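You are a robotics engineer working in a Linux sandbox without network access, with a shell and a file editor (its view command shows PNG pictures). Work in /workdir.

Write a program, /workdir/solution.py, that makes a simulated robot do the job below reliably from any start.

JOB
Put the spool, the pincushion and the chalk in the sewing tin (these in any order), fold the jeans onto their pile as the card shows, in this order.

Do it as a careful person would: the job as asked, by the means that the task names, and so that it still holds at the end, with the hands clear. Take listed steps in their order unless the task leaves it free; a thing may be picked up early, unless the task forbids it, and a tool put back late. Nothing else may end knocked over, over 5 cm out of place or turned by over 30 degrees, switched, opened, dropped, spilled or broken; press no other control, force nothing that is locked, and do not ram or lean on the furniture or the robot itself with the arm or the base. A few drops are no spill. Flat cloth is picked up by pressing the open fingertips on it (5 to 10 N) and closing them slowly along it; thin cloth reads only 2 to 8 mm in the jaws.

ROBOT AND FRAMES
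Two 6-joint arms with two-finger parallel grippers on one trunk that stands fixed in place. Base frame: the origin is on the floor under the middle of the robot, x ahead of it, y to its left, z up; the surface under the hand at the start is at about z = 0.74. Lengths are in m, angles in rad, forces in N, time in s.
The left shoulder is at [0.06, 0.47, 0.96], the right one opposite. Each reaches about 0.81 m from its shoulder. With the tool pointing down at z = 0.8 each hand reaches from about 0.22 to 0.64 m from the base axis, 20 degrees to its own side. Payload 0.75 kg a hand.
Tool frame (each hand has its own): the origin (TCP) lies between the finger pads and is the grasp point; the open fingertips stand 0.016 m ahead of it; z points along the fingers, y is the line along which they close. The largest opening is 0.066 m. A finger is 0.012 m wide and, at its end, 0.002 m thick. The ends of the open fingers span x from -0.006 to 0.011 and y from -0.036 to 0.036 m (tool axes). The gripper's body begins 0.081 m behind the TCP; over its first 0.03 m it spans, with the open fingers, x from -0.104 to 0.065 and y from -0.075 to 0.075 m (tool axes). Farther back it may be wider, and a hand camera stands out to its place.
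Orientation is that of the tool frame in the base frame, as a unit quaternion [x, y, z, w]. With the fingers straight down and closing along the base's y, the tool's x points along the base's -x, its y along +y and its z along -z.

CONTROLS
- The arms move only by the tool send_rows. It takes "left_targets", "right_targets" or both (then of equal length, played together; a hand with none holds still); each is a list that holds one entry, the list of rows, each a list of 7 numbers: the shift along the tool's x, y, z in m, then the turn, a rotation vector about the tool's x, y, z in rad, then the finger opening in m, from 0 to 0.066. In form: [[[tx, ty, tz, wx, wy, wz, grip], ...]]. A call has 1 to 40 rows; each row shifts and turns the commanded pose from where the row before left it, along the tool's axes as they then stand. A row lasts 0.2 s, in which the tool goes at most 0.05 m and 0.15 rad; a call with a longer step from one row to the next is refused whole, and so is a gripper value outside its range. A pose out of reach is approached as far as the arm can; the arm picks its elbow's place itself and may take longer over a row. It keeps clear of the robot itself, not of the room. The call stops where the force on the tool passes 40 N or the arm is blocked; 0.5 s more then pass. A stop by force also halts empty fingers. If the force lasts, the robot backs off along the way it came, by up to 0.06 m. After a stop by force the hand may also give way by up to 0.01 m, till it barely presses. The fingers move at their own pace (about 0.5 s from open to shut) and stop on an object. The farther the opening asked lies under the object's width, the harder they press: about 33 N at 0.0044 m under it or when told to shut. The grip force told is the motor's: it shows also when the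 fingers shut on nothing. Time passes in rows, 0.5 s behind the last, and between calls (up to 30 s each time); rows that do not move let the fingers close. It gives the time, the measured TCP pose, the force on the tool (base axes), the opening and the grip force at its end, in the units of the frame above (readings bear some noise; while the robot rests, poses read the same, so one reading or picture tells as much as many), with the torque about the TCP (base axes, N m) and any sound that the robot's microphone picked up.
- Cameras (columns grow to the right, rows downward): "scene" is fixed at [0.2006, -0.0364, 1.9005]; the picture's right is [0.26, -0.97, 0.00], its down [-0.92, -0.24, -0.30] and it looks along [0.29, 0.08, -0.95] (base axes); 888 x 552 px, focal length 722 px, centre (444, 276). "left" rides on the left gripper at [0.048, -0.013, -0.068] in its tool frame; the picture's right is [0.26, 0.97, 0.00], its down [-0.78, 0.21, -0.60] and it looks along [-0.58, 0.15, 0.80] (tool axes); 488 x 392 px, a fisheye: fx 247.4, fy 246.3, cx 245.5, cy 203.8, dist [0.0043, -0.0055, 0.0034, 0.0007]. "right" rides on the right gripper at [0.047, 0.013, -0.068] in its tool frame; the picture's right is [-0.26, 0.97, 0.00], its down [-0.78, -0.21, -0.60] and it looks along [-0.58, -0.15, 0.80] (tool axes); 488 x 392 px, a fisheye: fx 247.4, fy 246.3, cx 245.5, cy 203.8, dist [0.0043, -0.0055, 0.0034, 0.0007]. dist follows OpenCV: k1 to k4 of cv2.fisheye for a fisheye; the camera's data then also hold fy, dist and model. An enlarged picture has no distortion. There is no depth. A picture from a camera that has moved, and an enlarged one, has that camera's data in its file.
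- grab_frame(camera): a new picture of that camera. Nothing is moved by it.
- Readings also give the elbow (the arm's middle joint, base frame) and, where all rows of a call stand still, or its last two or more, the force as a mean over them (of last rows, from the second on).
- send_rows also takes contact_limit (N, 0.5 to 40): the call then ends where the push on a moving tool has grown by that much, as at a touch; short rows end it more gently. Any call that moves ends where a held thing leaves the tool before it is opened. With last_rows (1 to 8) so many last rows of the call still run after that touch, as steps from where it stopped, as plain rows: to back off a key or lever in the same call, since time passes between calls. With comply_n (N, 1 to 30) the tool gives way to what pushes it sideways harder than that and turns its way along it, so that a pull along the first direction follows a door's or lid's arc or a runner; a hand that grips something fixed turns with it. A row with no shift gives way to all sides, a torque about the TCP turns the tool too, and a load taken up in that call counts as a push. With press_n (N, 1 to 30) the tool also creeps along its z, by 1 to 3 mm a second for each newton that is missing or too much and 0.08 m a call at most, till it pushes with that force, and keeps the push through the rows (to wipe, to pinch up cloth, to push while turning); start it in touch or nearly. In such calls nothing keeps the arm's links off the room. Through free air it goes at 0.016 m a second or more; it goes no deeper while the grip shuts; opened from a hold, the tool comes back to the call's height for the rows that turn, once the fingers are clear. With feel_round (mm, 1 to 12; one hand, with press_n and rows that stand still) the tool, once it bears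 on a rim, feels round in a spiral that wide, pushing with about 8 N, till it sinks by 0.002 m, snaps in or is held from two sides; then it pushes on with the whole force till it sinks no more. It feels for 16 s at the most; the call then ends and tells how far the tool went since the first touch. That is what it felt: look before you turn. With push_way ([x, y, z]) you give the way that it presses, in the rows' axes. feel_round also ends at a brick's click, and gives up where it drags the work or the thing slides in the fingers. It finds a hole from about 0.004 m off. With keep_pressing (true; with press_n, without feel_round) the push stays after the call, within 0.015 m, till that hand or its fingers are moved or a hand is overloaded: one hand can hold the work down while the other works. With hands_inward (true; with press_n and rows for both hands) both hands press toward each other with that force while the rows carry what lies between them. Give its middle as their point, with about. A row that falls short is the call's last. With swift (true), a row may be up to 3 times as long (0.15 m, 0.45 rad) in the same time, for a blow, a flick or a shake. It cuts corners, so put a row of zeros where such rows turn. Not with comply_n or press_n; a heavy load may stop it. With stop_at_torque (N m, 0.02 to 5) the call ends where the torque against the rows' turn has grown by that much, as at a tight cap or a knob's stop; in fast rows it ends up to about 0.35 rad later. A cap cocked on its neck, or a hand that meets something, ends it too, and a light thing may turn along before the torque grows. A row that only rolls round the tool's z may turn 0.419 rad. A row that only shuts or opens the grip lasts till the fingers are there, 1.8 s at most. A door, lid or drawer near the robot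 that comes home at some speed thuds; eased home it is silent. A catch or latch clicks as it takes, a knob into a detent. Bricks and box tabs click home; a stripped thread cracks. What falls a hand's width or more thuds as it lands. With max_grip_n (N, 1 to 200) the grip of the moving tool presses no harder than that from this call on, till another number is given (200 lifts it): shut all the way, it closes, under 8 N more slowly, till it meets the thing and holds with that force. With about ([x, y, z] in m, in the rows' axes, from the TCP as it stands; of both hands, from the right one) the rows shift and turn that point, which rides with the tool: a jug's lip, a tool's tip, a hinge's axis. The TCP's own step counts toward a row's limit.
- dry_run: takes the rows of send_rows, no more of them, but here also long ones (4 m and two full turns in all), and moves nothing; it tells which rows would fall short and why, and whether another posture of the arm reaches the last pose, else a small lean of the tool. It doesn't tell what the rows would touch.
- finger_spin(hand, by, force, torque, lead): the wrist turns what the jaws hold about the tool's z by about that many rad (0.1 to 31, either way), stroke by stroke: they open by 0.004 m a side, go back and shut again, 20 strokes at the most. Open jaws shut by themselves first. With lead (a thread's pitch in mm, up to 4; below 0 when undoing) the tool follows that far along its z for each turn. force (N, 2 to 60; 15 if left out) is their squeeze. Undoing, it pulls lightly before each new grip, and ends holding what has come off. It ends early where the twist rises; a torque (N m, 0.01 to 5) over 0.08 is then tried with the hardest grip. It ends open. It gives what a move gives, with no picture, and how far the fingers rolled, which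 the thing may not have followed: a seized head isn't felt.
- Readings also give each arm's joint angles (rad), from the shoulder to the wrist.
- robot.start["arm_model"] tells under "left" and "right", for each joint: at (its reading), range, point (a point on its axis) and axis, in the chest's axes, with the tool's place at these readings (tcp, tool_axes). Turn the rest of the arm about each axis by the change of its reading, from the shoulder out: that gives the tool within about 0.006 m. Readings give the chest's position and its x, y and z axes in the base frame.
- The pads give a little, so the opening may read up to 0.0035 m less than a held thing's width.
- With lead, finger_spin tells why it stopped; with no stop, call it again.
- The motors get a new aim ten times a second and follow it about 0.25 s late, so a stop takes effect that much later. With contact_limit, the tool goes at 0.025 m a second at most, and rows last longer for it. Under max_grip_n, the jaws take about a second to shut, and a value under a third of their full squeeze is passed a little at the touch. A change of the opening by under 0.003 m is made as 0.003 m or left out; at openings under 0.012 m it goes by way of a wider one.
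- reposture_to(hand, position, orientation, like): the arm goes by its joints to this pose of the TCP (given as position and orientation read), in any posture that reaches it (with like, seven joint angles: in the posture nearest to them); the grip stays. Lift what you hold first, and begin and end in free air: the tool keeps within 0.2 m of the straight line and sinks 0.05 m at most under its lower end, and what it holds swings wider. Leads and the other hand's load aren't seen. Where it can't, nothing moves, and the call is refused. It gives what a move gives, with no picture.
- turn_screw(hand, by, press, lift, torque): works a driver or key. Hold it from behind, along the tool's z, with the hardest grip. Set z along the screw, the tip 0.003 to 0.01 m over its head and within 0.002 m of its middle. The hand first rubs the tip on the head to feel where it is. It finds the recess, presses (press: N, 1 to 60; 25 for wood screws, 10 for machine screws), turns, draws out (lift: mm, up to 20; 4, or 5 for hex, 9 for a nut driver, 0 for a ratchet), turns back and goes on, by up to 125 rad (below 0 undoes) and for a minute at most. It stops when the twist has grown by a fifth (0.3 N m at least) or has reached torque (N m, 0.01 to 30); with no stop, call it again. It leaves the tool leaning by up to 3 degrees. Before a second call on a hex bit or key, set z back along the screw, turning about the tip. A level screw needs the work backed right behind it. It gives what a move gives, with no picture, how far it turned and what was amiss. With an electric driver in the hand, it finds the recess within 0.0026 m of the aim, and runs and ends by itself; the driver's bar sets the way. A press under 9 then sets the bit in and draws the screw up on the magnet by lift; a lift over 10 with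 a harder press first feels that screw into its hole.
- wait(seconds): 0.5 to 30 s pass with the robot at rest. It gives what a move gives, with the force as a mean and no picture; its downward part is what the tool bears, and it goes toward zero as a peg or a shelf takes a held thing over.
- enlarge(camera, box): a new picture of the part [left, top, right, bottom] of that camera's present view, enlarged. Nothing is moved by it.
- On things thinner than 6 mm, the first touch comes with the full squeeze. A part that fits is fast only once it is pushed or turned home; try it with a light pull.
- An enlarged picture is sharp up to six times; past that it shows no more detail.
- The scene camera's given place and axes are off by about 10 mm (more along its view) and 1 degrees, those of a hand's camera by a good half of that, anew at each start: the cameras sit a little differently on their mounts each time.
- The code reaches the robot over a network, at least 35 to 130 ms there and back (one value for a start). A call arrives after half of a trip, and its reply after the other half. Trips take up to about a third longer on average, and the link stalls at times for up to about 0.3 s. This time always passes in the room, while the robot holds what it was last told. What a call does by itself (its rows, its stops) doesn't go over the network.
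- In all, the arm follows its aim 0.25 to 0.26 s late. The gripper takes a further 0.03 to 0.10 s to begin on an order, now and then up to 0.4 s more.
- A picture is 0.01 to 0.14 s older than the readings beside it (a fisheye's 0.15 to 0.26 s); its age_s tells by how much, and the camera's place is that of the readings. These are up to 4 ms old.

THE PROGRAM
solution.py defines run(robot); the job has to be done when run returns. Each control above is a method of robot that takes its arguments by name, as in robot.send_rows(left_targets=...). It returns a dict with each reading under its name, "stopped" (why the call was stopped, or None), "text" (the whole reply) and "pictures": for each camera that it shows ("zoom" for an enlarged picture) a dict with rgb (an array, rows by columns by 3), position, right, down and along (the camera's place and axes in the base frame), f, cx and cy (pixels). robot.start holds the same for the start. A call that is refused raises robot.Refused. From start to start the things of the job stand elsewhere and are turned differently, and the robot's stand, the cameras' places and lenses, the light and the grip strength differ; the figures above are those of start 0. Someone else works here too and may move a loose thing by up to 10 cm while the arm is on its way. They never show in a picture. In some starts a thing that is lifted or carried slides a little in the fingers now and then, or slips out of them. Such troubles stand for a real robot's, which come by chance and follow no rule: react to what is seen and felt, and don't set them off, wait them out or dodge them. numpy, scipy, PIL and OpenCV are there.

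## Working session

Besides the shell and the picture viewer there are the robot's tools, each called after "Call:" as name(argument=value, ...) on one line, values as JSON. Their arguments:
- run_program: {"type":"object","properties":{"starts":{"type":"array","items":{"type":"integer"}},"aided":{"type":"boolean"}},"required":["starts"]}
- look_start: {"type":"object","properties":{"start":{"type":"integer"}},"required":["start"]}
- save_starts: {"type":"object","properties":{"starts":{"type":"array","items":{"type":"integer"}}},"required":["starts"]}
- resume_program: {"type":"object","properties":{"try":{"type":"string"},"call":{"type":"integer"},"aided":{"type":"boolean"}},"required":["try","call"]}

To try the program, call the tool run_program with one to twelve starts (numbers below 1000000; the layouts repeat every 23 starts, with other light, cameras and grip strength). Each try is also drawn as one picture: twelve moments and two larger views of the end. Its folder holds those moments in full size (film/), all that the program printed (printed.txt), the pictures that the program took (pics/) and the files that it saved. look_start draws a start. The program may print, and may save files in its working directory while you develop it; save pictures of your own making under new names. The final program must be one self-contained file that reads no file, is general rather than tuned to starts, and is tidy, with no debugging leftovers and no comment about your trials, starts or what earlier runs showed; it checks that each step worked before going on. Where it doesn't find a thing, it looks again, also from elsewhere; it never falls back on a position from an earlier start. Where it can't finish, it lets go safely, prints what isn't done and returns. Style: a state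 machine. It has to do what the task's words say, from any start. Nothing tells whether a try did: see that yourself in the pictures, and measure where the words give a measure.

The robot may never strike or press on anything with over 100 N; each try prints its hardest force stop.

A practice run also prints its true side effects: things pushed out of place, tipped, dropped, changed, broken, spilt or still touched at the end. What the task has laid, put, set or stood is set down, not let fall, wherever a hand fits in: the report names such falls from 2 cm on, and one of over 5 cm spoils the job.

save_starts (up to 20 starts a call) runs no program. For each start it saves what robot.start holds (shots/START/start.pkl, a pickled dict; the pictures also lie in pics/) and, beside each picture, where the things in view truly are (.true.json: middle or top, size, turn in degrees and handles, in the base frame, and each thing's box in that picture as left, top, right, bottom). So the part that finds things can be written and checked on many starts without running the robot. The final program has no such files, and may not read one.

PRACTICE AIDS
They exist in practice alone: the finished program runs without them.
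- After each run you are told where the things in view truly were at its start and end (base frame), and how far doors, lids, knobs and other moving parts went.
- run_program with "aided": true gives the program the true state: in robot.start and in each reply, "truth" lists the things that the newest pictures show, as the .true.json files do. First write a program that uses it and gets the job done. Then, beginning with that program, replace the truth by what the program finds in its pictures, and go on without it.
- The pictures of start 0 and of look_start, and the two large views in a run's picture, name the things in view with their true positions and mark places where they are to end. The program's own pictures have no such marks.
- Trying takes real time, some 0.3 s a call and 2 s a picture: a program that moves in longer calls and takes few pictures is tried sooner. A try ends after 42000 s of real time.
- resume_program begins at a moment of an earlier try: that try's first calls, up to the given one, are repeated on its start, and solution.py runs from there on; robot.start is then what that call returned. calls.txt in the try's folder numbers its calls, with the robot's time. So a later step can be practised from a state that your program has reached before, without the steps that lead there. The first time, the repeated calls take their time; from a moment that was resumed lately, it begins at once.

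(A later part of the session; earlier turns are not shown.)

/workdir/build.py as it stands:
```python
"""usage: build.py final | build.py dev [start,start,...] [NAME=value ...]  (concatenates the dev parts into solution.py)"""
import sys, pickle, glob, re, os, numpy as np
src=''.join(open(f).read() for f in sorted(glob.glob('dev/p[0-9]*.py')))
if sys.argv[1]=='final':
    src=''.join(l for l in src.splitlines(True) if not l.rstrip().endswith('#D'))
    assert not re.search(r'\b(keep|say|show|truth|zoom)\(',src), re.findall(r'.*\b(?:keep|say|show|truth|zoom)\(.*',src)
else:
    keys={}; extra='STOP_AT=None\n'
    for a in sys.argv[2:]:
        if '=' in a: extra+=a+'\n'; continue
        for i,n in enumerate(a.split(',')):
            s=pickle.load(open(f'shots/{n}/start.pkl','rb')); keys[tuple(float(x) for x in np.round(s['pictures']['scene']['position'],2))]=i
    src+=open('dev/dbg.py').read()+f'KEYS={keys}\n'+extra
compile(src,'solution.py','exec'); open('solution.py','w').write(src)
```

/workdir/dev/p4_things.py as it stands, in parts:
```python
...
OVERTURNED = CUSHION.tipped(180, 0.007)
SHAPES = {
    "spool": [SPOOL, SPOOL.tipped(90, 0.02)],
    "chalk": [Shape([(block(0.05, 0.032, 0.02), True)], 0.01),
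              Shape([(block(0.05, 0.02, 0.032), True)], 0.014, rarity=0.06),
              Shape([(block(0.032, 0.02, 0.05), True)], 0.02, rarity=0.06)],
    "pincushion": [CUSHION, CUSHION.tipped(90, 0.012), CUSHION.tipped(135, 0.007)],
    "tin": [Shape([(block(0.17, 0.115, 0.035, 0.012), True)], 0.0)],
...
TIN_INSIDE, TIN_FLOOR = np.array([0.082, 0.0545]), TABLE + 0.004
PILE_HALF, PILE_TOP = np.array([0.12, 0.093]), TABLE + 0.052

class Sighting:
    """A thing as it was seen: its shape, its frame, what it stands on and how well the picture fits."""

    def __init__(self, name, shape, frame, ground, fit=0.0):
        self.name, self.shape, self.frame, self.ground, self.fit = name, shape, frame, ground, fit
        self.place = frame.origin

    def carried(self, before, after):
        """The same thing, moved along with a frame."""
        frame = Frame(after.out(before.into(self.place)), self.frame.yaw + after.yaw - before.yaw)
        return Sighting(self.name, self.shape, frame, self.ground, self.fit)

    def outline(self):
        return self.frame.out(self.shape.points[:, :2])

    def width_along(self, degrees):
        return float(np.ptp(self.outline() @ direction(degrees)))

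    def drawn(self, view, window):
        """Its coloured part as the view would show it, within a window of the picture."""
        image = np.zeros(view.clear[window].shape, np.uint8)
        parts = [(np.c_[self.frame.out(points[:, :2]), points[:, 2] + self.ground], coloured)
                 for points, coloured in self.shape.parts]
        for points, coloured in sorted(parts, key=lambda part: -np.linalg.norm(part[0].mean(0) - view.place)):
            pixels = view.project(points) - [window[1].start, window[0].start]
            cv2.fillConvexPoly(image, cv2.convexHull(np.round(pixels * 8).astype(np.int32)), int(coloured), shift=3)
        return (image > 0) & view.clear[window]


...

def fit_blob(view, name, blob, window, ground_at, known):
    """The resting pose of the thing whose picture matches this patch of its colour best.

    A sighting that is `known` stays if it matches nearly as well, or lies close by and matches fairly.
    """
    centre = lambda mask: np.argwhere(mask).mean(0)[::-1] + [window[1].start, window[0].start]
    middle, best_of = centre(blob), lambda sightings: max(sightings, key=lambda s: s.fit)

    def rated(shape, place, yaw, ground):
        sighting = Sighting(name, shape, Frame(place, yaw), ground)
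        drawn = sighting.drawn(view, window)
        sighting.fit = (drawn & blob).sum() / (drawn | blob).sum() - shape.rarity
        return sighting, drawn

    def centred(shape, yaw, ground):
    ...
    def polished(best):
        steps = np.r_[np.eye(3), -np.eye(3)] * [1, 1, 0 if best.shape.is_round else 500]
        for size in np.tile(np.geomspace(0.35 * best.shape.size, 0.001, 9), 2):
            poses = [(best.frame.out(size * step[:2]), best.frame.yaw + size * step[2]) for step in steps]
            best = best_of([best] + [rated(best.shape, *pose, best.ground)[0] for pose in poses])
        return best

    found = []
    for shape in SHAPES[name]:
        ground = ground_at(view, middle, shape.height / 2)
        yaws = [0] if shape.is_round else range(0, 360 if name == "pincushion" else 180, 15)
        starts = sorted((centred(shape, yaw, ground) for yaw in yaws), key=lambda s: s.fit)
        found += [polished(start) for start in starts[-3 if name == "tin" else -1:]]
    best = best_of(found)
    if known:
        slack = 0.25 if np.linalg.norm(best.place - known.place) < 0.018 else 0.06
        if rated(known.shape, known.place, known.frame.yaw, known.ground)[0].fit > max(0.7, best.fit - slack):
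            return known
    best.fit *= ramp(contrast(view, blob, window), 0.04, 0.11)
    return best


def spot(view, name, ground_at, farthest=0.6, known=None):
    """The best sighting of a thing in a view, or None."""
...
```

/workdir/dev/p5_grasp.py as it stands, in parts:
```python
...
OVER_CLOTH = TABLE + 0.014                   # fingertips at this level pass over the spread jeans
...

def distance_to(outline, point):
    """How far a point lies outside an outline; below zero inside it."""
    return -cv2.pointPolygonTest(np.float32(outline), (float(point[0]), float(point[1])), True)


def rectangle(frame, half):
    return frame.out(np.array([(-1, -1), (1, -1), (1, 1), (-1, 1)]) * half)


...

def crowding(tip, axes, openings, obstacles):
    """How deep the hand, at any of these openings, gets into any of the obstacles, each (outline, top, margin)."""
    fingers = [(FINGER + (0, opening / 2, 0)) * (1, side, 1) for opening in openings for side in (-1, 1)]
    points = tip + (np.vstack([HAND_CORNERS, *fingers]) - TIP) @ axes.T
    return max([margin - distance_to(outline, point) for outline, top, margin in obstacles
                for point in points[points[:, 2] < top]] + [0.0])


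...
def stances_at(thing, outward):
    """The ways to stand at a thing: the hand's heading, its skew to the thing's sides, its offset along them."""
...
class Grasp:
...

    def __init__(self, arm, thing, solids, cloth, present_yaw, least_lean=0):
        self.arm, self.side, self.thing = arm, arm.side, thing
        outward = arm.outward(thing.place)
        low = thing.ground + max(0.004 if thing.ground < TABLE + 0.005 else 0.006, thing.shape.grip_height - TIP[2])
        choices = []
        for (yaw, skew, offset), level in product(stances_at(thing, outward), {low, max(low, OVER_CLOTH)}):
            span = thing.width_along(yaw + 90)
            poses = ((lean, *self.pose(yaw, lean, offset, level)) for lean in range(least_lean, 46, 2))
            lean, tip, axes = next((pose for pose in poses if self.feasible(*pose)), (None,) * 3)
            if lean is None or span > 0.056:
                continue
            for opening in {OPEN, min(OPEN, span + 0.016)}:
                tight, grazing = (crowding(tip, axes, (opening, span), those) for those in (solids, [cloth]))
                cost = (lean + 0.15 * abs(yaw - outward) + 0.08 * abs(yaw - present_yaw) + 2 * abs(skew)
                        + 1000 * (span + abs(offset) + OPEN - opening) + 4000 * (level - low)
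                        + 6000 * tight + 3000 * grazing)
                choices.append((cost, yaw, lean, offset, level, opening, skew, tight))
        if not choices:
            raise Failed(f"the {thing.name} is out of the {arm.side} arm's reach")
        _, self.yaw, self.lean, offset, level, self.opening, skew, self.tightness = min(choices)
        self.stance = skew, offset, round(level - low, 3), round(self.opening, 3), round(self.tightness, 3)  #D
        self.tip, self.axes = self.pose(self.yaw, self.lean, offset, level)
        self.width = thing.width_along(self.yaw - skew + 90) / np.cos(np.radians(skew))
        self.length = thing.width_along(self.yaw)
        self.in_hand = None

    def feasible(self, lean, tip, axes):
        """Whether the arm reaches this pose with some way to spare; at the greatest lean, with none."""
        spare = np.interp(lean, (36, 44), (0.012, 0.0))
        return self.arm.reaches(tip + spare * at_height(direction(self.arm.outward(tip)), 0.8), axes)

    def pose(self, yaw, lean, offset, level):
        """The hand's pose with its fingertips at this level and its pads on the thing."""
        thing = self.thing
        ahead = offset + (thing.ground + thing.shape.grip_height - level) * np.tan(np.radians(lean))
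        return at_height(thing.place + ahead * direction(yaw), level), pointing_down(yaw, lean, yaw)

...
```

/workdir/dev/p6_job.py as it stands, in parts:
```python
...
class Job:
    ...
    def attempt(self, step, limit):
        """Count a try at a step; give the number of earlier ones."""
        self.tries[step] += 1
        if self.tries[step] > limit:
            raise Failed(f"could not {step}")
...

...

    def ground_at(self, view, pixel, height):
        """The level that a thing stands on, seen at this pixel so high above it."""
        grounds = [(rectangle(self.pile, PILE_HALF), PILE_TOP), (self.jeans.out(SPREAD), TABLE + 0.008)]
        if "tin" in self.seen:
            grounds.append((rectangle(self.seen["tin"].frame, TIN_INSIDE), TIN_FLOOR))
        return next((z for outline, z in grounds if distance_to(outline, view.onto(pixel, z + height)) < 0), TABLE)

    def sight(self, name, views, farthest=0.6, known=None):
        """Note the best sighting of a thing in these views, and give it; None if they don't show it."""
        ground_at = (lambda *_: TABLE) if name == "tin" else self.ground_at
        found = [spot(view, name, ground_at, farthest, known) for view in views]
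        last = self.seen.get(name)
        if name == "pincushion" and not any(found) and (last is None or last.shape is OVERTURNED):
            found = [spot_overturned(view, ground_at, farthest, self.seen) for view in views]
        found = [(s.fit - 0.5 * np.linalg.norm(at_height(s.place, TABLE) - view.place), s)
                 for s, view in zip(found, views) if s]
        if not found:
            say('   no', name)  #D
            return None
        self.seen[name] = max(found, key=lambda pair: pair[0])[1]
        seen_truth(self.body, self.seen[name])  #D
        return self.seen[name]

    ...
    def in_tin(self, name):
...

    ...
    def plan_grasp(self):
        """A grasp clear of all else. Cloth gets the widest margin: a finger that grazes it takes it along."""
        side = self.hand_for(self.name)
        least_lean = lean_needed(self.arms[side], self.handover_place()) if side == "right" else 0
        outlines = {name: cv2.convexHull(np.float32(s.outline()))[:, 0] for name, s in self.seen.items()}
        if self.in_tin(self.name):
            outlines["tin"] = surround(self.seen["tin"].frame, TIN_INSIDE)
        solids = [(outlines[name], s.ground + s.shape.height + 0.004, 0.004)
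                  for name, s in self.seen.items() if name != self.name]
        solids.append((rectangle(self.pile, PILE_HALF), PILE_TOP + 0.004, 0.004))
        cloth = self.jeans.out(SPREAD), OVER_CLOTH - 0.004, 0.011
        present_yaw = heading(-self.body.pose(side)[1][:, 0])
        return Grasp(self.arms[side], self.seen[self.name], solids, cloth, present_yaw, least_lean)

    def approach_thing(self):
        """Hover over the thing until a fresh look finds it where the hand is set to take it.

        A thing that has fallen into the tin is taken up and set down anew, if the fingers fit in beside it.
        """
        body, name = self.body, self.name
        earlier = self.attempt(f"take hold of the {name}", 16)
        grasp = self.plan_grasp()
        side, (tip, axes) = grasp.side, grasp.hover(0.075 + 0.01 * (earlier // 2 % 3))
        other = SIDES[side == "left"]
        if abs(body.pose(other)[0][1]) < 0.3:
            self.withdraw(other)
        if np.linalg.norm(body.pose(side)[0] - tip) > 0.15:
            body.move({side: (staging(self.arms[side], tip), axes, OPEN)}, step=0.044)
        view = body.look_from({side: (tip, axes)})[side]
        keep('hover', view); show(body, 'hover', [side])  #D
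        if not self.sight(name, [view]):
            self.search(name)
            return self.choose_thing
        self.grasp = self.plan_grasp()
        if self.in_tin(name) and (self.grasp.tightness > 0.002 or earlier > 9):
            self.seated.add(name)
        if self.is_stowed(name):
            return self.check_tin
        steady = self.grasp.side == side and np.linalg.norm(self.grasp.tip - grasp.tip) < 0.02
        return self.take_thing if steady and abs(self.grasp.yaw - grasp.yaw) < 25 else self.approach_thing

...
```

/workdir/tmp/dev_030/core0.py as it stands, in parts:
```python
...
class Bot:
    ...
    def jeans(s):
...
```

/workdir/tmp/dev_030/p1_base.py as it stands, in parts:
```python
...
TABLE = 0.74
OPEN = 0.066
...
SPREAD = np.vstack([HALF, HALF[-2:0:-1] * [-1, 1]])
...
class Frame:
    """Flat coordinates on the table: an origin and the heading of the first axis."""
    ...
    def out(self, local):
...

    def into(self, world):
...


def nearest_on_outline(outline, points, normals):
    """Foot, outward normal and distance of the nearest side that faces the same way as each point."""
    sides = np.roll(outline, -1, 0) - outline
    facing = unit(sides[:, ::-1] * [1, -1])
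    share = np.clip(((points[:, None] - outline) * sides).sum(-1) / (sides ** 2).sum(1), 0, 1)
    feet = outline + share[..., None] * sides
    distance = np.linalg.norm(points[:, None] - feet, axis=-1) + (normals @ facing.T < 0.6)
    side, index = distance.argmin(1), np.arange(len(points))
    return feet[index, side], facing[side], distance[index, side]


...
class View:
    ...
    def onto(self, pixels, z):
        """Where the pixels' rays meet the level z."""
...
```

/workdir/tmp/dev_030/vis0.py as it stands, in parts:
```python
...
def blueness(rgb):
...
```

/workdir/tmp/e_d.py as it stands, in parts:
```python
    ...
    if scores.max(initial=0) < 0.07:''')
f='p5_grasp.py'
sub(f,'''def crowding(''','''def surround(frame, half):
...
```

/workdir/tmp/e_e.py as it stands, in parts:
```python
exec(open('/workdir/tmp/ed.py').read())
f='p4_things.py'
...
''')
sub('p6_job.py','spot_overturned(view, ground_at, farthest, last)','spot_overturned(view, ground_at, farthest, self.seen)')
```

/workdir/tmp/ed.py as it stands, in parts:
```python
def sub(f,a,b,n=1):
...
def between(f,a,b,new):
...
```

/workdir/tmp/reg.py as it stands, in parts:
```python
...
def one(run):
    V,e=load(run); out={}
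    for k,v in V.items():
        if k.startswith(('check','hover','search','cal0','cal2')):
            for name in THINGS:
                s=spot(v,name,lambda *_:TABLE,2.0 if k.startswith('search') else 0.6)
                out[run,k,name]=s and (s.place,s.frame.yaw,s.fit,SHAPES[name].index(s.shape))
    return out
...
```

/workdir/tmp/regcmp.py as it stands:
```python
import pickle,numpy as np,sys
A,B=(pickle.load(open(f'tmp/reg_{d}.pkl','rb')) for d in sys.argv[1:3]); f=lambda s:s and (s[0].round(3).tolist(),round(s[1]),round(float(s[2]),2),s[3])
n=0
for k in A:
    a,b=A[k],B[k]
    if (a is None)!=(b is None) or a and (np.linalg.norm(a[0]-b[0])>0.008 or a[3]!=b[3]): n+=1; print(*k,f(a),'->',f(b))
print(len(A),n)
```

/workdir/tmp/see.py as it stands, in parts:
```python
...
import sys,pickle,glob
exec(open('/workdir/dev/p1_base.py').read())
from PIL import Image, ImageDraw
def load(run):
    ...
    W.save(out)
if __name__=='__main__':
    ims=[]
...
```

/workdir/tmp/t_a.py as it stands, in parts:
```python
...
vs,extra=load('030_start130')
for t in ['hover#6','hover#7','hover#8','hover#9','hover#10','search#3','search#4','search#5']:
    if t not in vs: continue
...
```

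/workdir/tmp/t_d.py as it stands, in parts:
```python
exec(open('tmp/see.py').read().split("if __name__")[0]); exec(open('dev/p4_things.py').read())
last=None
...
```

View /workdir/tmp/t.png

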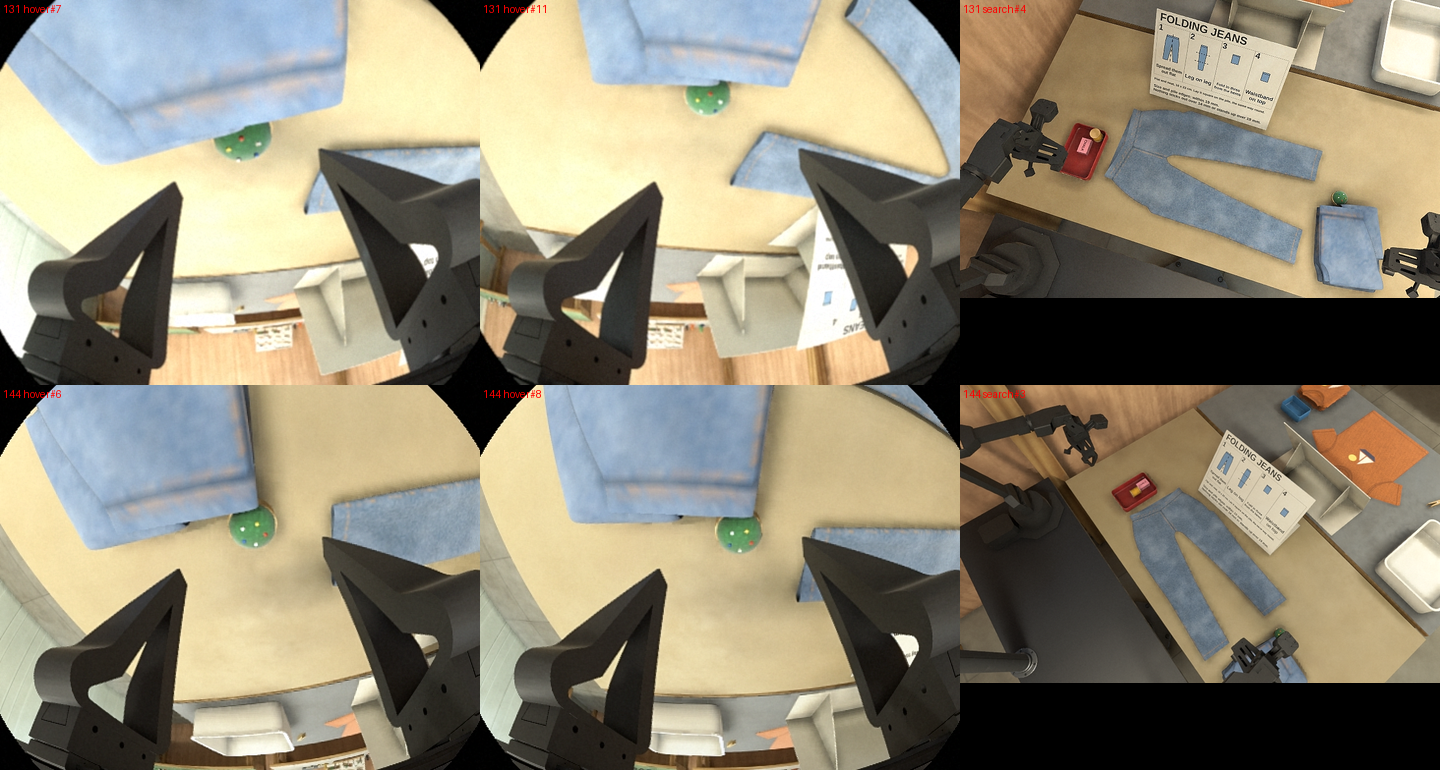

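```bash
cd /workdir && cat > tmp/e_f.py <<'E'
exec(open('/workdir/tmp/ed.py').read())
s=open('/workdir/dev/p5_grasp.py').read(); geo=s[s.index('def distance_to('):s.index('def crowding(')]
sub('p5_grasp.py',geo,'')
sub('p1_base.py','def nearest_on_outline(',geo+'def nearest_on_outline(')
f='p4_things.py'
sub(f,'class Sighting:','''class Terrain:
    """What a small thing can stand on or hide behind: the pile, and lower floors, each (outline, level)."""

    def __init__(self, pile, floors):
        self.pile, self.floors = pile, floors

    def levels(self, view, pixel, height):
        """The levels that a thing may stand on, seen at this pixel so high above them."""
        over = lambda outline, z: distance_to(outline, view.onto(pixel, z + height)) < 0
        pile = rectangle(self.pile, PILE_HALF)
        low = next((z for outline, z in self.floors if over(outline, z)), TABLE)
        if not over(pile, PILE_TOP):
            return [low]
        return [PILE_TOP] if over(pile, low) else [low, PILE_TOP]

    def pile_top(self, view, window):
        """The pixels that show the pile's top, within a window of the picture."""
        blue = view.blueness[window] > 0
        pixels = np.moveaxis(np.indices(blue.shape)[::-1], 0, -1) + [window[1].start, window[0].start]
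        return blue & (np.abs(self.pile.into(view.onto(pixels, PILE_TOP))) < PILE_HALF + 0.008).all(-1)


class Sighting:''')
sub(f,'ground_at','terrain',0)
sub(f,'''
    def rated(shape, place, yaw, ground):''','''    behind_pile = terrain.pile_top(view, window)

    def rated(shape, place, yaw, ground):''')
sub(f,'drawn = sighting.drawn(view, window)\n','drawn = sighting.drawn(view, window) & ~(behind_pile & (ground < PILE_TOP))\n')
between(f,'        ground = terrain(view, middle','    best = best_of(found)','''        yaws = [0] if shape.is_round else range(0, 360 if name == "pincushion" else 180, 15)
        for ground in terrain.levels(view, middle, shape.height / 2):
            starts = sorted((centred(shape, yaw, ground) for yaw in yaws), key=lambda s: s.fit)
            found += [polished(start) for start in starts[-3 if name == "tin" else -1:]]
''')
sub(f,'ground = terrain(view, pixel, OVERTURNED.height)','ground = terrain.levels(view, pixel, OVERTURNED.height)[0]')
f='p6_job.py'
between(f,'    def ground_at(self','    def sight(self','''    def terrain_for(self, name):
        floors = [(self.jeans.out(SPREAD), TABLE + 0.008)]
        if "tin" in self.seen:
            floors.append((rectangle(self.seen["tin"].frame, TIN_INSIDE), TIN_FLOOR))
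        return Terrain(self.pile, [] if name == "tin" else floors)

''')
sub(f,'        ground_at = (lambda *_: TABLE) if name == "tin" else self.ground_at\n','        terrain, last = self.terrain_for(name), self.seen.get(name)\n')
sub(f,'        last = self.seen.get(name)\n        if name','        if name')
sub(f,'ground_at','terrain',0)
f='p5_grasp.py'
between(f,'        for (yaw, skew, offset), level in product(','            if lean is None','''        levels = {low, max(low, OVER_CLOTH)}
        for (yaw, skew, offset), level, first_lean in product(stances_at(thing, outward), levels, {0, wanted_lean}):
            span = thing.width_along(yaw + 90)
            poses = ((lean, *self.pose(yaw, lean, offset, level)) for lean in range(first_lean, 46, 2))
            lean, tip, axes = next((pose for pose in poses if self.feasible(*pose)), (None,) * 3)
''')
sub(f,'least_lean=0):','wanted_lean=0):')
sub(f,'cost = (lean + 0.15','cost = (abs(lean - wanted_lean) + 0.15')
sub('p6_job.py','least_lean','wanted_lean',0)
E
python3 tmp/e_f.py && sed -n '/^class Grasp/,/def feasible/p' dev/p5_grasp.py && cat > tmp/t_e.py <<'E'
exec(open('tmp/see.py').read().split("if __name__")[0]); exec(open('dev/p4_things.py').read())
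for run,true in (('031_start131',(0.537,-0.357)),('031_start144',(0.53,-0.447))):
    vs,e=load(run); T=Terrain(Frame(*e['P']),[(Frame(*e['J']).out(SPREAD),TABLE+.008)])
    for t in ['search#3','search#4']+[f'hover#{i}' for i in range(6,14)]:
        if t not in vs: continue
        s=spot(vs[t],'pincushion',T,2.0 if 'search' in t else 0.6)
        print(run,t,s and (((s.place-true)*1000).round(),round(s.ground,3),round(float(s.fit),2),SHAPES['pincushion'].index(s.shape)))
E
python3 tmp/t_e.py
```

```text
class Grasp:
    """A hold on a small thing with level jaws, leaned along the camera's heading as the reach needs.

    The jaws go down wide open, low and square to the middle of the thing, unless that takes them into
    one of the solid obstacles or onto the cloth. Of two like holds, the one nearer to the hand's present
    heading is taken.
    """

    def __init__(self, arm, thing, solids, cloth, present_yaw, wanted_lean=0):
        self.arm, self.side, self.thing = arm, arm.side, thing
        outward = arm.outward(thing.place)
        low = thing.ground + max(0.004 if thing.ground < TABLE + 0.005 else 0.006, thing.shape.grip_height - TIP[2])
        choices = []
        levels = {low, max(low, OVER_CLOTH)}
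        for (yaw, skew, offset), level, first_lean in product(stances_at(thing, outward), levels, {0, wanted_lean}):
            span = thing.width_along(yaw + 90)
            poses = ((lean, *self.pose(yaw, lean, offset, level)) for lean in range(first_lean, 46, 2))
            lean, tip, axes = next((pose for pose in poses if self.feasible(*pose)), (None,) * 3)
            if lean is None or span > 0.056:
                continue
            for opening in {OPEN, min(OPEN, span + 0.016)}:
                tight, grazing = (crowding(tip, axes, (opening, span), those) for those in (solids, [cloth]))
                cost = (abs(lean - wanted_lean) + 0.15 * abs(yaw - outward) + 0.08 * abs(yaw - present_yaw) + 2 * abs(skew)
                        + 1000 * (span + abs(offset) + OPEN - opening) + 4000 * (level - low)
                        + 6000 * tight + 3000 * grazing)
                choices.append((cost, yaw, lean, offset, level, opening, skew, tight))
        if not choices:
            raise Failed(f"the {thing.name} is out of the {arm.side} arm's reach")
        _, self.yaw, self.lean, offset, level, self.opening, skew, self.tightness = min(choices)
        self.stance = skew, offset, round(level - low, 3), round(self.opening, 3), round(self.tightness, 3)  #D
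        self.tip, self.axes = self.pose(self.yaw, self.lean, offset, level)
        self.width = thing.width_along(self.yaw - skew + 90) / np.cos(np.radians(skew))
        self.length = thing.width_along(self.yaw)
        self.in_hand = None

    def feasible(self, lean, tip, axes):
031_start131 search#3 (array([-5., -1.]), 0.74, 0.74, 0)
031_start131 search#4 (array([-5., -3.]), 0.74, 0.75, 0)
031_start131 hover#6 (array([54., 10.]), 0.74, 0.87, 0)
031_start131 hover#7 None
031_start131 hover#8 None
031_start131 hover#9 None
031_start131 hover#10 (array([-7., -2.]), 0.74, 0.43, 0)
031_start131 hover#11 (array([-6., -3.]), 0.74, 0.61, 0)
031_start131 hover#12 (array([-7., -3.]), 0.74, 0.55, 0)
031_start131 hover#13 (array([-5., -4.]), 0.74, 0.53, 0)
031_start144 search#3 (array([-8., -2.]), 0.74, 0.63, 1)
031_start144 hover#6 (array([-2., -2.]), 0.74, 0.55, 0)
031_start144 hover#7 (array([-3., -2.]), 0.74, 0.62, 0)
031_start144 hover#8 (array([-4., -3.]), 0.74, 0.62, 0)
031_start144 hover#9 (array([-2., -1.]), 0.74, 0.66, 0)
031_start144 hover#10 (array([-3., -2.]), 0.74, 0.61, 0)
031_start144 hover#11 (array([-2., -2.]), 0.74, 0.59, 0)
031_start144 hover#12 (array([-2., -2.]), 0.74, 0.55, 0)
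031_start144 hover#13 (array([-3., -2.]), 0.74, 0.61, 0)
```

```bash
cd /workdir && cat > tmp/e_g.py <<'E'
exec(open('/workdir/tmp/ed.py').read())
sub('p4_things.py','behind_pile = terrain.pile_top(view, window)','behind_pile = terrain.pile_top(view, window) & ~blob')
between('p5_grasp.py','        choices = []\n','        for (yaw, skew','        levels, choices = {low, max(low, OVER_CLOTH)}, []\n')
between('p5_grasp.py','                cost = (abs(lean','                choices.append','''                cost = (abs(lean - wanted_lean) + 0.15 * abs(yaw - outward) + 0.08 * abs(yaw - present_yaw)
                        + 2 * abs(skew) + 1000 * (span + abs(offset) + OPEN - opening) + 4000 * (level - low)
                        + 6000 * tight + 3000 * grazing)
''')
E
python3 tmp/e_g.py; python3 tmp/t_e.py; sed -i "s/s=spot(v,name,lambda \*_:TABLE,/s=spot(v,name,Terrain(Frame(*e['P']),[]) if 'Terrain' in globals() else lambda *_:TABLE,/" tmp/reg.py; cp tmp/reg_dev.pkl tmp/reg_old.pkl;  R=$(ls runs | grep -E '^(029|030)_start'); python3 tmp/reg.py dev $R; python3 tmp/regcmp.py old dev | cut -c1-150 | tail -20; sed -n '/DROP spool/,/== stow/p' runs/031_start143/log.txt | cut -c1-170 | head -14
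```

```text
031_start131 search#3 (array([-3., -2.]), 0.74, 0.86, 0)
031_start131 search#4 (array([-3., -2.]), 0.74, 0.86, 0)
031_start131 hover#6 (array([54., 10.]), 0.74, 0.87, 0)
031_start131 hover#7 (array([-7., -2.]), 0.74, 0.95, 0)
031_start131 hover#8 (array([-7., -3.]), 0.74, 0.93, 0)
031_start131 hover#9 (array([-8., -4.]), 0.74, 0.94, 0)
031_start131 hover#10 (array([-6., -2.]), 0.74, 0.92, 0)
031_start131 hover#11 (array([-5., -3.]), 0.74, 0.91, 0)
031_start131 hover#12 (array([-6., -4.]), 0.74, 0.91, 0)
031_start131 hover#13 (array([-6., -4.]), 0.74, 0.91, 0)
031_start144 search#3 (array([-5., -2.]), 0.74, 0.69, 1)
031_start144 hover#6 (array([-2., -2.]), 0.74, 0.89, 0)
031_start144 hover#7 (array([-2., -2.]), 0.74, 0.89, 0)
031_start144 hover#8 (array([-4., -3.]), 0.74, 0.88, 0)
031_start144 hover#9 (array([-3., -1.]), 0.74, 0.88, 0)
031_start144 hover#10 (array([-2., -2.]), 0.74, 0.9, 0)
031_start144 hover#11 (array([-2., -2.]), 0.74, 0.89, 0)
031_start144 hover#12 (array([-2., -2.]), 0.74, 0.89, 0)
031_start144 hover#13 (array([-2., -2.]), 0.74, 0.88, 0)
029_start127 cal0r pincushion ([0.701, -0.388], 181, 0.69, 2) -> ([0.695, -0.39], 0, 0.68, 0)
030_start137 cal0r pincushion ([0.742, -0.464], 172, 0.75, 2) -> ([0.737, -0.463], 0, 0.71, 0)
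1509 2
   DROP spool left 8 [0.3909 0.4726 0.841 ] {'name': 'spool', 'centre': [0.472, 0.454, 0.761], 'size': [0.034, 0.034, 0.04], 'yaw': -100.0, 'tilt': 90, 'foot_top_z': [0.7
   saw spool [0.465 0.46 ] yaw 170 g 0.744 fit 0.83 shape 1 err [-7.  6.] dyaw 90 true z 0.761 tilt 90
== choose_thing spool t=54
== approach_thing spool t=54
hover     t=56.9/74 l [0.4254 0.4646 0.8214] z=[-0.01  0.   -1.  ] F=[0.9, -0.3, 2.4] w=0.0659 g=0.0
   saw spool [0.465 0.459] yaw 169 g 0.744 fit 0.81 shape 1 err [-7.  5.] dyaw 89 true z 0.761 tilt 90
== check_tin spool t=57
   saw tin [0.424 0.475] yaw 181 g 0.740 fit 0.97 shape 0 err [-6.  5.] dyaw 1 true z 0.757 tilt 0
   saw spool [0.466 0.46 ] yaw 170 g 0.744 fit 0.77 shape 1 err [-6.  6.] dyaw 90 true z 0.761 tilt 90
   saw chalk [0.646 0.456] yaw 47 g 0.740 fit 0.82 shape 0 err [-5.  7.] dyaw 4 true z 0.75 tilt 0
   no pincushion
== choose_thing spool t=60
== approach_thing chalk t=60
hover     t=64.0/80 l [0.6267 0.4358 0.8176] z=[ 0.05  0.06 -1.  ] F=[-12.7, 0.3, 1.1] w=0.0659 g=0.1
```

```bash
cd /workdir && cat > tmp/e_h.py <<'E'
exec(open('/workdir/tmp/ed.py').read())
sub('p6_job.py','''        if self.in_tin(name) and (self.grasp.tightness > 0.002 or earlier > 9):
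            self.seated.add(name)
''','''        if self.in_tin(name) and (self.grasp.tightness > 0.009 or self.attempt(f"lift the {name} again", 16) > 3):
            self.seated.add(name)
''')
E
python3 tmp/e_h.py; cat tmp/resume.py; cat tmp/x_hip.py | head -12; for s in 131 144 143; do grep -n "enlarge\|grab_frame" runs/031_start$s/calls.txt | awk -F'[: ]+' '{printf "%s ", $0}' | cut -c1-10 >/dev/null; done; sed -n '1,4p' runs/031_start131/calls.txt | cut -c1-200; grep -n "scene" runs/031_start131/calls.txt runs/031_start144/calls.txt runs/031_start143/calls.txt | cut -c1-120
```

```text
"""resume.py run_dir experiment.py [NAME=value..]: solution.py that restores the calibration of that run and runs the experiment's go(job)"""
import sys,pickle,glob,subprocess,numpy as np
subprocess.run(['python3','build.py','dev',*sys.argv[3:]],check=True)
_,extra=pickle.load(open(f'runs/{sys.argv[1]}/pics.pkl','rb'))
L=lambda x:np.asarray(x).tolist()
cal={h:(L(e),L(m[0]),L(m[1])) for h,(e,m) in extra['cal'].items()}
src=open('solution.py').read()+f'''
CAL={cal}; JF={(L(extra['J'][0]),extra['J'][1])}; PF={(L(extra['P'][0]),extra['P'][1])}
def run(robot):
    robot = Tap(robot); robot.start = dict(robot.start)
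    robot.start['pictures'] = {{c: robot.grab_frame(camera=c)['pictures'][c] for c in ('left', 'right', 'scene')}}
    job = Job(robot); job.jeans, job.pile = Frame(*JF), Frame(*PF)
    for h, (e, a, b) in CAL.items():
        job.arms[h].errors, job.arms[h].mount = np.array(e), (np.array(a), np.array(b))
        if job.body.width(h) < 0.02: job.arms[h].grip = 0.0
    try: go(job)
    except Exception: say('FAILED', traceback.format_exc())
    finally: dev_end(job)
'''+open(sys.argv[2]).read()
open('solution.py','w').write(src)
VARIANTS = [(0.028, 3, 6), (0.028, 11, 6), (0.037, 3, 6), (0.037, 12, 9), (0.02, 3, 6), (0.028, 3, 11)]
def run(robot):
    k = variant(robot); robot = Tap(robot); job = Job(robot); b = job.body
    try:
        job.calibrate()
        for i in range(6):
            n = (k + i * (1, 5)[k // 6]) % 6; depth, tilt, press = VARIANTS[n]
            job.tries.clear(); job.find_jeans(); J = job.jeans
            b.move({'right': ((0.34, -0.44, 0.99), pointing_down())})
            try: h = Pinch(job.arms['left'], J.out((outer_edge(0.55), 0.55)), J.yaw + 195, depth, tilt, 0.008)
            except Failed: say('RES', n, i, 'unreachable'); continue
            pinch(b, [h], press); w0 = b.width('left')
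1 1.1 s send_rows
2 3.9 s send_rows
3 4.0 s grab_frame
4 4.1 s grab_frame
```

```bash
cd /workdir && for s in 131 144 143; do echo $s; grep -n "DROP" runs/031_start$s/log.txt | cut -c1-50 | tail -3; grep -A3 "DROP" runs/031_start$s/log.txt | grep "==" ; done; awk '$2>122 && $2<134' runs/031_start131/calls.txt | tr '\n' ';'; echo; awk '$2>168 && $2<179' runs/031_start144/calls.txt | tr '\n' ';'; echo;  awk '$2>48 && $2<57' runs/031_start143/calls.txt | tr '\n' ';'
```

```text
131
27:   DROP spool left 8 [0.4239 0.4607 0.8415] {'n
49:   DROP chalk left 8 [0.4733 0.4799 0.835 ] {'n
90:   DROP pincushion right 6 [ 0.5242 -0.3056  0.
== choose_thing spool t=52
== approach_thing spool t=52
== choose_thing chalk t=78
== approach_thing chalk t=78
== choose_thing pincushion t=130
== approach_thing pincushion t=130
144
26:   DROP chalk left 5 [0.5073 0.4347 0.8222] {'n
87:   DROP spool left 8 [0.4781 0.3855 0.8302] {'n
125:   DROP pincushion right 8 [ 0.5197 -0.3837  0
== choose_thing chalk t=54
== approach_thing chalk t=54
== choose_thing spool t=128
== approach_thing spool t=128
== choose_thing pincushion t=176
== approach_thing pincushion t=176
143
48:   DROP chalk left 5 [0.5292 0.4592 0.8206] {'n
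86:   DROP pincushion right 6 [ 0.5939 -0.3268  0.
119:   DROP pincushion left 8 [0.4201 0.1855 0.821
== choose_thing spool t=54
== approach_thing spool t=54
== choose_thing chalk t=81
== approach_thing chalk t=81
== choose_thing pincushion t=136
== approach_thing pincushion t=136
== choose_thing pincushion t=227
== approach_thing pincushion t=227
104 122.3 s send_rows;105 122.4 s grab_frame;106 127.0 s send_rows;107 129.6 s send_rows;108 129.7 s grab_frame;109 131.6 s send_rows;110 132.7 s send_rows;111 132.8 s grab_frame;
134 168.6 s send_rows;135 168.7 s grab_frame;136 173.3 s send_rows;137 175.7 s send_rows;138 175.8 s grab_frame;139 177.6 s send_rows;140 178.6 s send_rows;141 178.6 s grab_frame;
42 48.1 s send_rows;43 48.3 s grab_frame;44 51.8 s send_rows;45 53.9 s send_rows;46 54.0 s grab_frame;47 55.7 s send_rows;48 56.9 s send_rows;
```

```bash
cd /workdir && printf 'def go(job):\n    job.run()\n' > tmp/x_run.py && python3 tmp/resume.py 031_start131 tmp/x_run.py STOP_AT='"find_jeans"'
```

```text
(no output)
```

Call:
resume_program(try="031_start131", call=107, aided=true)

```text
start 131: the program ran to its end; ended at 263 s after 112 calls; force stops 0; side effects: jeans thread was dropped, not set down; spool was let fall 8 cm into its place; picture: runs/032_start131/film.png
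truly, at the start (base frame, m): spool middle [0.599, 0.433, 0.76], turned -69.0 degrees; sewing tin top [0.43, 0.47, 0.744], turned -90.0 degrees; pincushion middle [0.594, -0.344, 0.757], turned 110.0 degrees; chalk middle [0.65, 0.502, 0.75], turned -148.0 degrees; blue jeans middle [0.498, 0.049, 0.744], its own corners (two of the hem, then the upper outer ends) [[0.301, -0.265, 0.749], [0.677, -0.275, 0.749], [0.634, 0.37, 0.748], [0.383, 0.376, 0.751]], the middle of its top edge [0.507, 0.374, 0.742], 100% lying open; sewing tin middle [0.43, 0.47, 0.757], turned -90.0 degrees
truly, at the end (base frame, m): spool middle [0.501, 0.447, 0.764], turned -74.0 degrees; sewing tin top [0.436, 0.472, 0.744], turned -90.0 degrees; pincushion middle [0.396, 0.472, 0.761], turned -175.0 degrees; chalk middle [0.461, 0.47, 0.754], turned 180.0 degrees; blue jeans middle [0.498, 0.049, 0.744], its own corners (two of the hem, then the upper outer ends) [[0.301, -0.265, 0.749], [0.677, -0.275, 0.749], [0.634, 0.37, 0.748], [0.383, 0.376, 0.751]], the middle of its top edge [0.507, 0.374, 0.742], 100% lying open; folded jeans middle [0.405, -0.405, 0.779], turned -78.0 degrees; folded jeans middle [0.394, -0.402, 0.753], turned -81.0 degrees; sewing tin middle [0.436, 0.472, 0.757], turned -90.0 degrees
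```

Call:
resume_program(try="031_start144", call=137, aided=true)

```text
start 144: the program ran to its end; ended at 337 s after 134 calls; force stops 0; side effects: none; picture: runs/033_start144/film.png
truly, at the start (base frame, m): spool middle [0.647, 0.383, 0.76], turned 155.0 degrees; sewing tin top [0.43, 0.37, 0.744], turned -90.0 degrees; pincushion middle [0.671, -0.43, 0.757], turned 5.0 degrees; chalk middle [0.567, 0.447, 0.75], turned 80.0 degrees; blue jeans middle [0.464, -0.041, 0.744], its own corners (two of the hem, then the upper outer ends) [[0.262, -0.352, 0.749], [0.637, -0.369, 0.749], [0.606, 0.277, 0.748], [0.355, 0.288, 0.751]], the middle of its top edge [0.479, 0.284, 0.742], 100% lying open; folded jeans middle [0.387, -0.513, 0.779], turned -96.0 degrees; folded jeans middle [0.384, -0.508, 0.753], turned -99.0 degrees; sewing tin middle [0.43, 0.37, 0.757], turned -90.0 degrees
truly, at the end (base frame, m): spool middle [0.441, 0.371, 0.761], turned -179.0 degrees; sewing tin top [0.436, 0.37, 0.744], turned -90.0 degrees; pincushion middle [0.486, 0.37, 0.761], turned 61.0 degrees; chalk middle [0.39, 0.37, 0.754], turned 1.0 degrees; blue jeans middle [0.464, -0.041, 0.744], its own corners (two of the hem, then the upper outer ends) [[0.262, -0.352, 0.749], [0.637, -0.369, 0.749], [0.606, 0.277, 0.747], [0.355, 0.288, 0.751]], the middle of its top edge [0.479, 0.284, 0.742], 100% lying open; folded jeans middle [0.387, -0.513, 0.779], turned -96.0 degrees; folded jeans middle [0.384, -0.508, 0.753], turned -99.0 degrees; sewing tin middle [0.436, 0.37, 0.757], turned -90.0 degrees
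```

Call:
resume_program(try="031_start143", call=45, aided=true)

```text
start 143: the program ran to its end; ended at 212 s after 128 calls; force stops 0; side effects: none; picture: runs/034_start143/film.png
truly, at the start (base frame, m): spool middle [0.558, 0.435, 0.76], turned -76.0 degrees; sewing tin top [0.43, 0.47, 0.744], turned -90.0 degrees; pincushion middle [0.716, -0.302, 0.757], turned 96.0 degrees; chalk middle [0.651, 0.449, 0.75], turned 43.0 degrees; blue jeans middle [0.443, 0.038, 0.744], its own corners (two of the hem, then the upper outer ends) [[0.253, -0.28, 0.749], [0.628, -0.283, 0.749], [0.573, 0.361, 0.748], [0.321, 0.363, 0.751]], the middle of its top edge [0.445, 0.363, 0.742], 100% lying open; sewing tin middle [0.43, 0.47, 0.757], turned -90.0 degrees
truly, at the end (base frame, m): spool middle [0.493, 0.483, 0.761], turned -90.0 degrees; sewing tin top [0.434, 0.47, 0.744], turned -90.0 degrees; pincushion middle [0.39, 0.47, 0.761], turned 172.0 degrees; chalk middle [0.445, 0.471, 0.754], turned 0.0 degrees; blue jeans middle [0.443, 0.038, 0.744], its own corners (two of the hem, then the upper outer ends) [[0.253, -0.28, 0.749], [0.628, -0.283, 0.749], [0.573, 0.362, 0.748], [0.321, 0.363, 0.751]], the middle of its top edge [0.445, 0.363, 0.742], 100% lying open; folded jeans middle [0.398, -0.424, 0.779], turned -80.0 degrees; folded jeans middle [0.388, -0.42, 0.753], turned -82.0 degrees; sewing tin middle [0.434, 0.47, 0.757], turned -90.0 degrees
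```

```bash
cd /workdir && python3 build.py dev && python3 tmp/mock.py 0,9 2>&1 | tail -4 | cut -c1-150; python3 build.py final && python3 tmp/unused.py; rm -rf tmp/dev_035; cp -r dev tmp/dev_035; cp solution.py tmp/final_v3.py; grep -c "#D" solution.py; wc -l solution.py
```

```text
Done: the things are in the tin, the jeans within 0 mm of the pile.
0 time 108 ok
Done: the things are in the tin, the jeans within 0 mm of the pile.
9 time 107 ok
attrs never read set()
0
1889 solution.py
```

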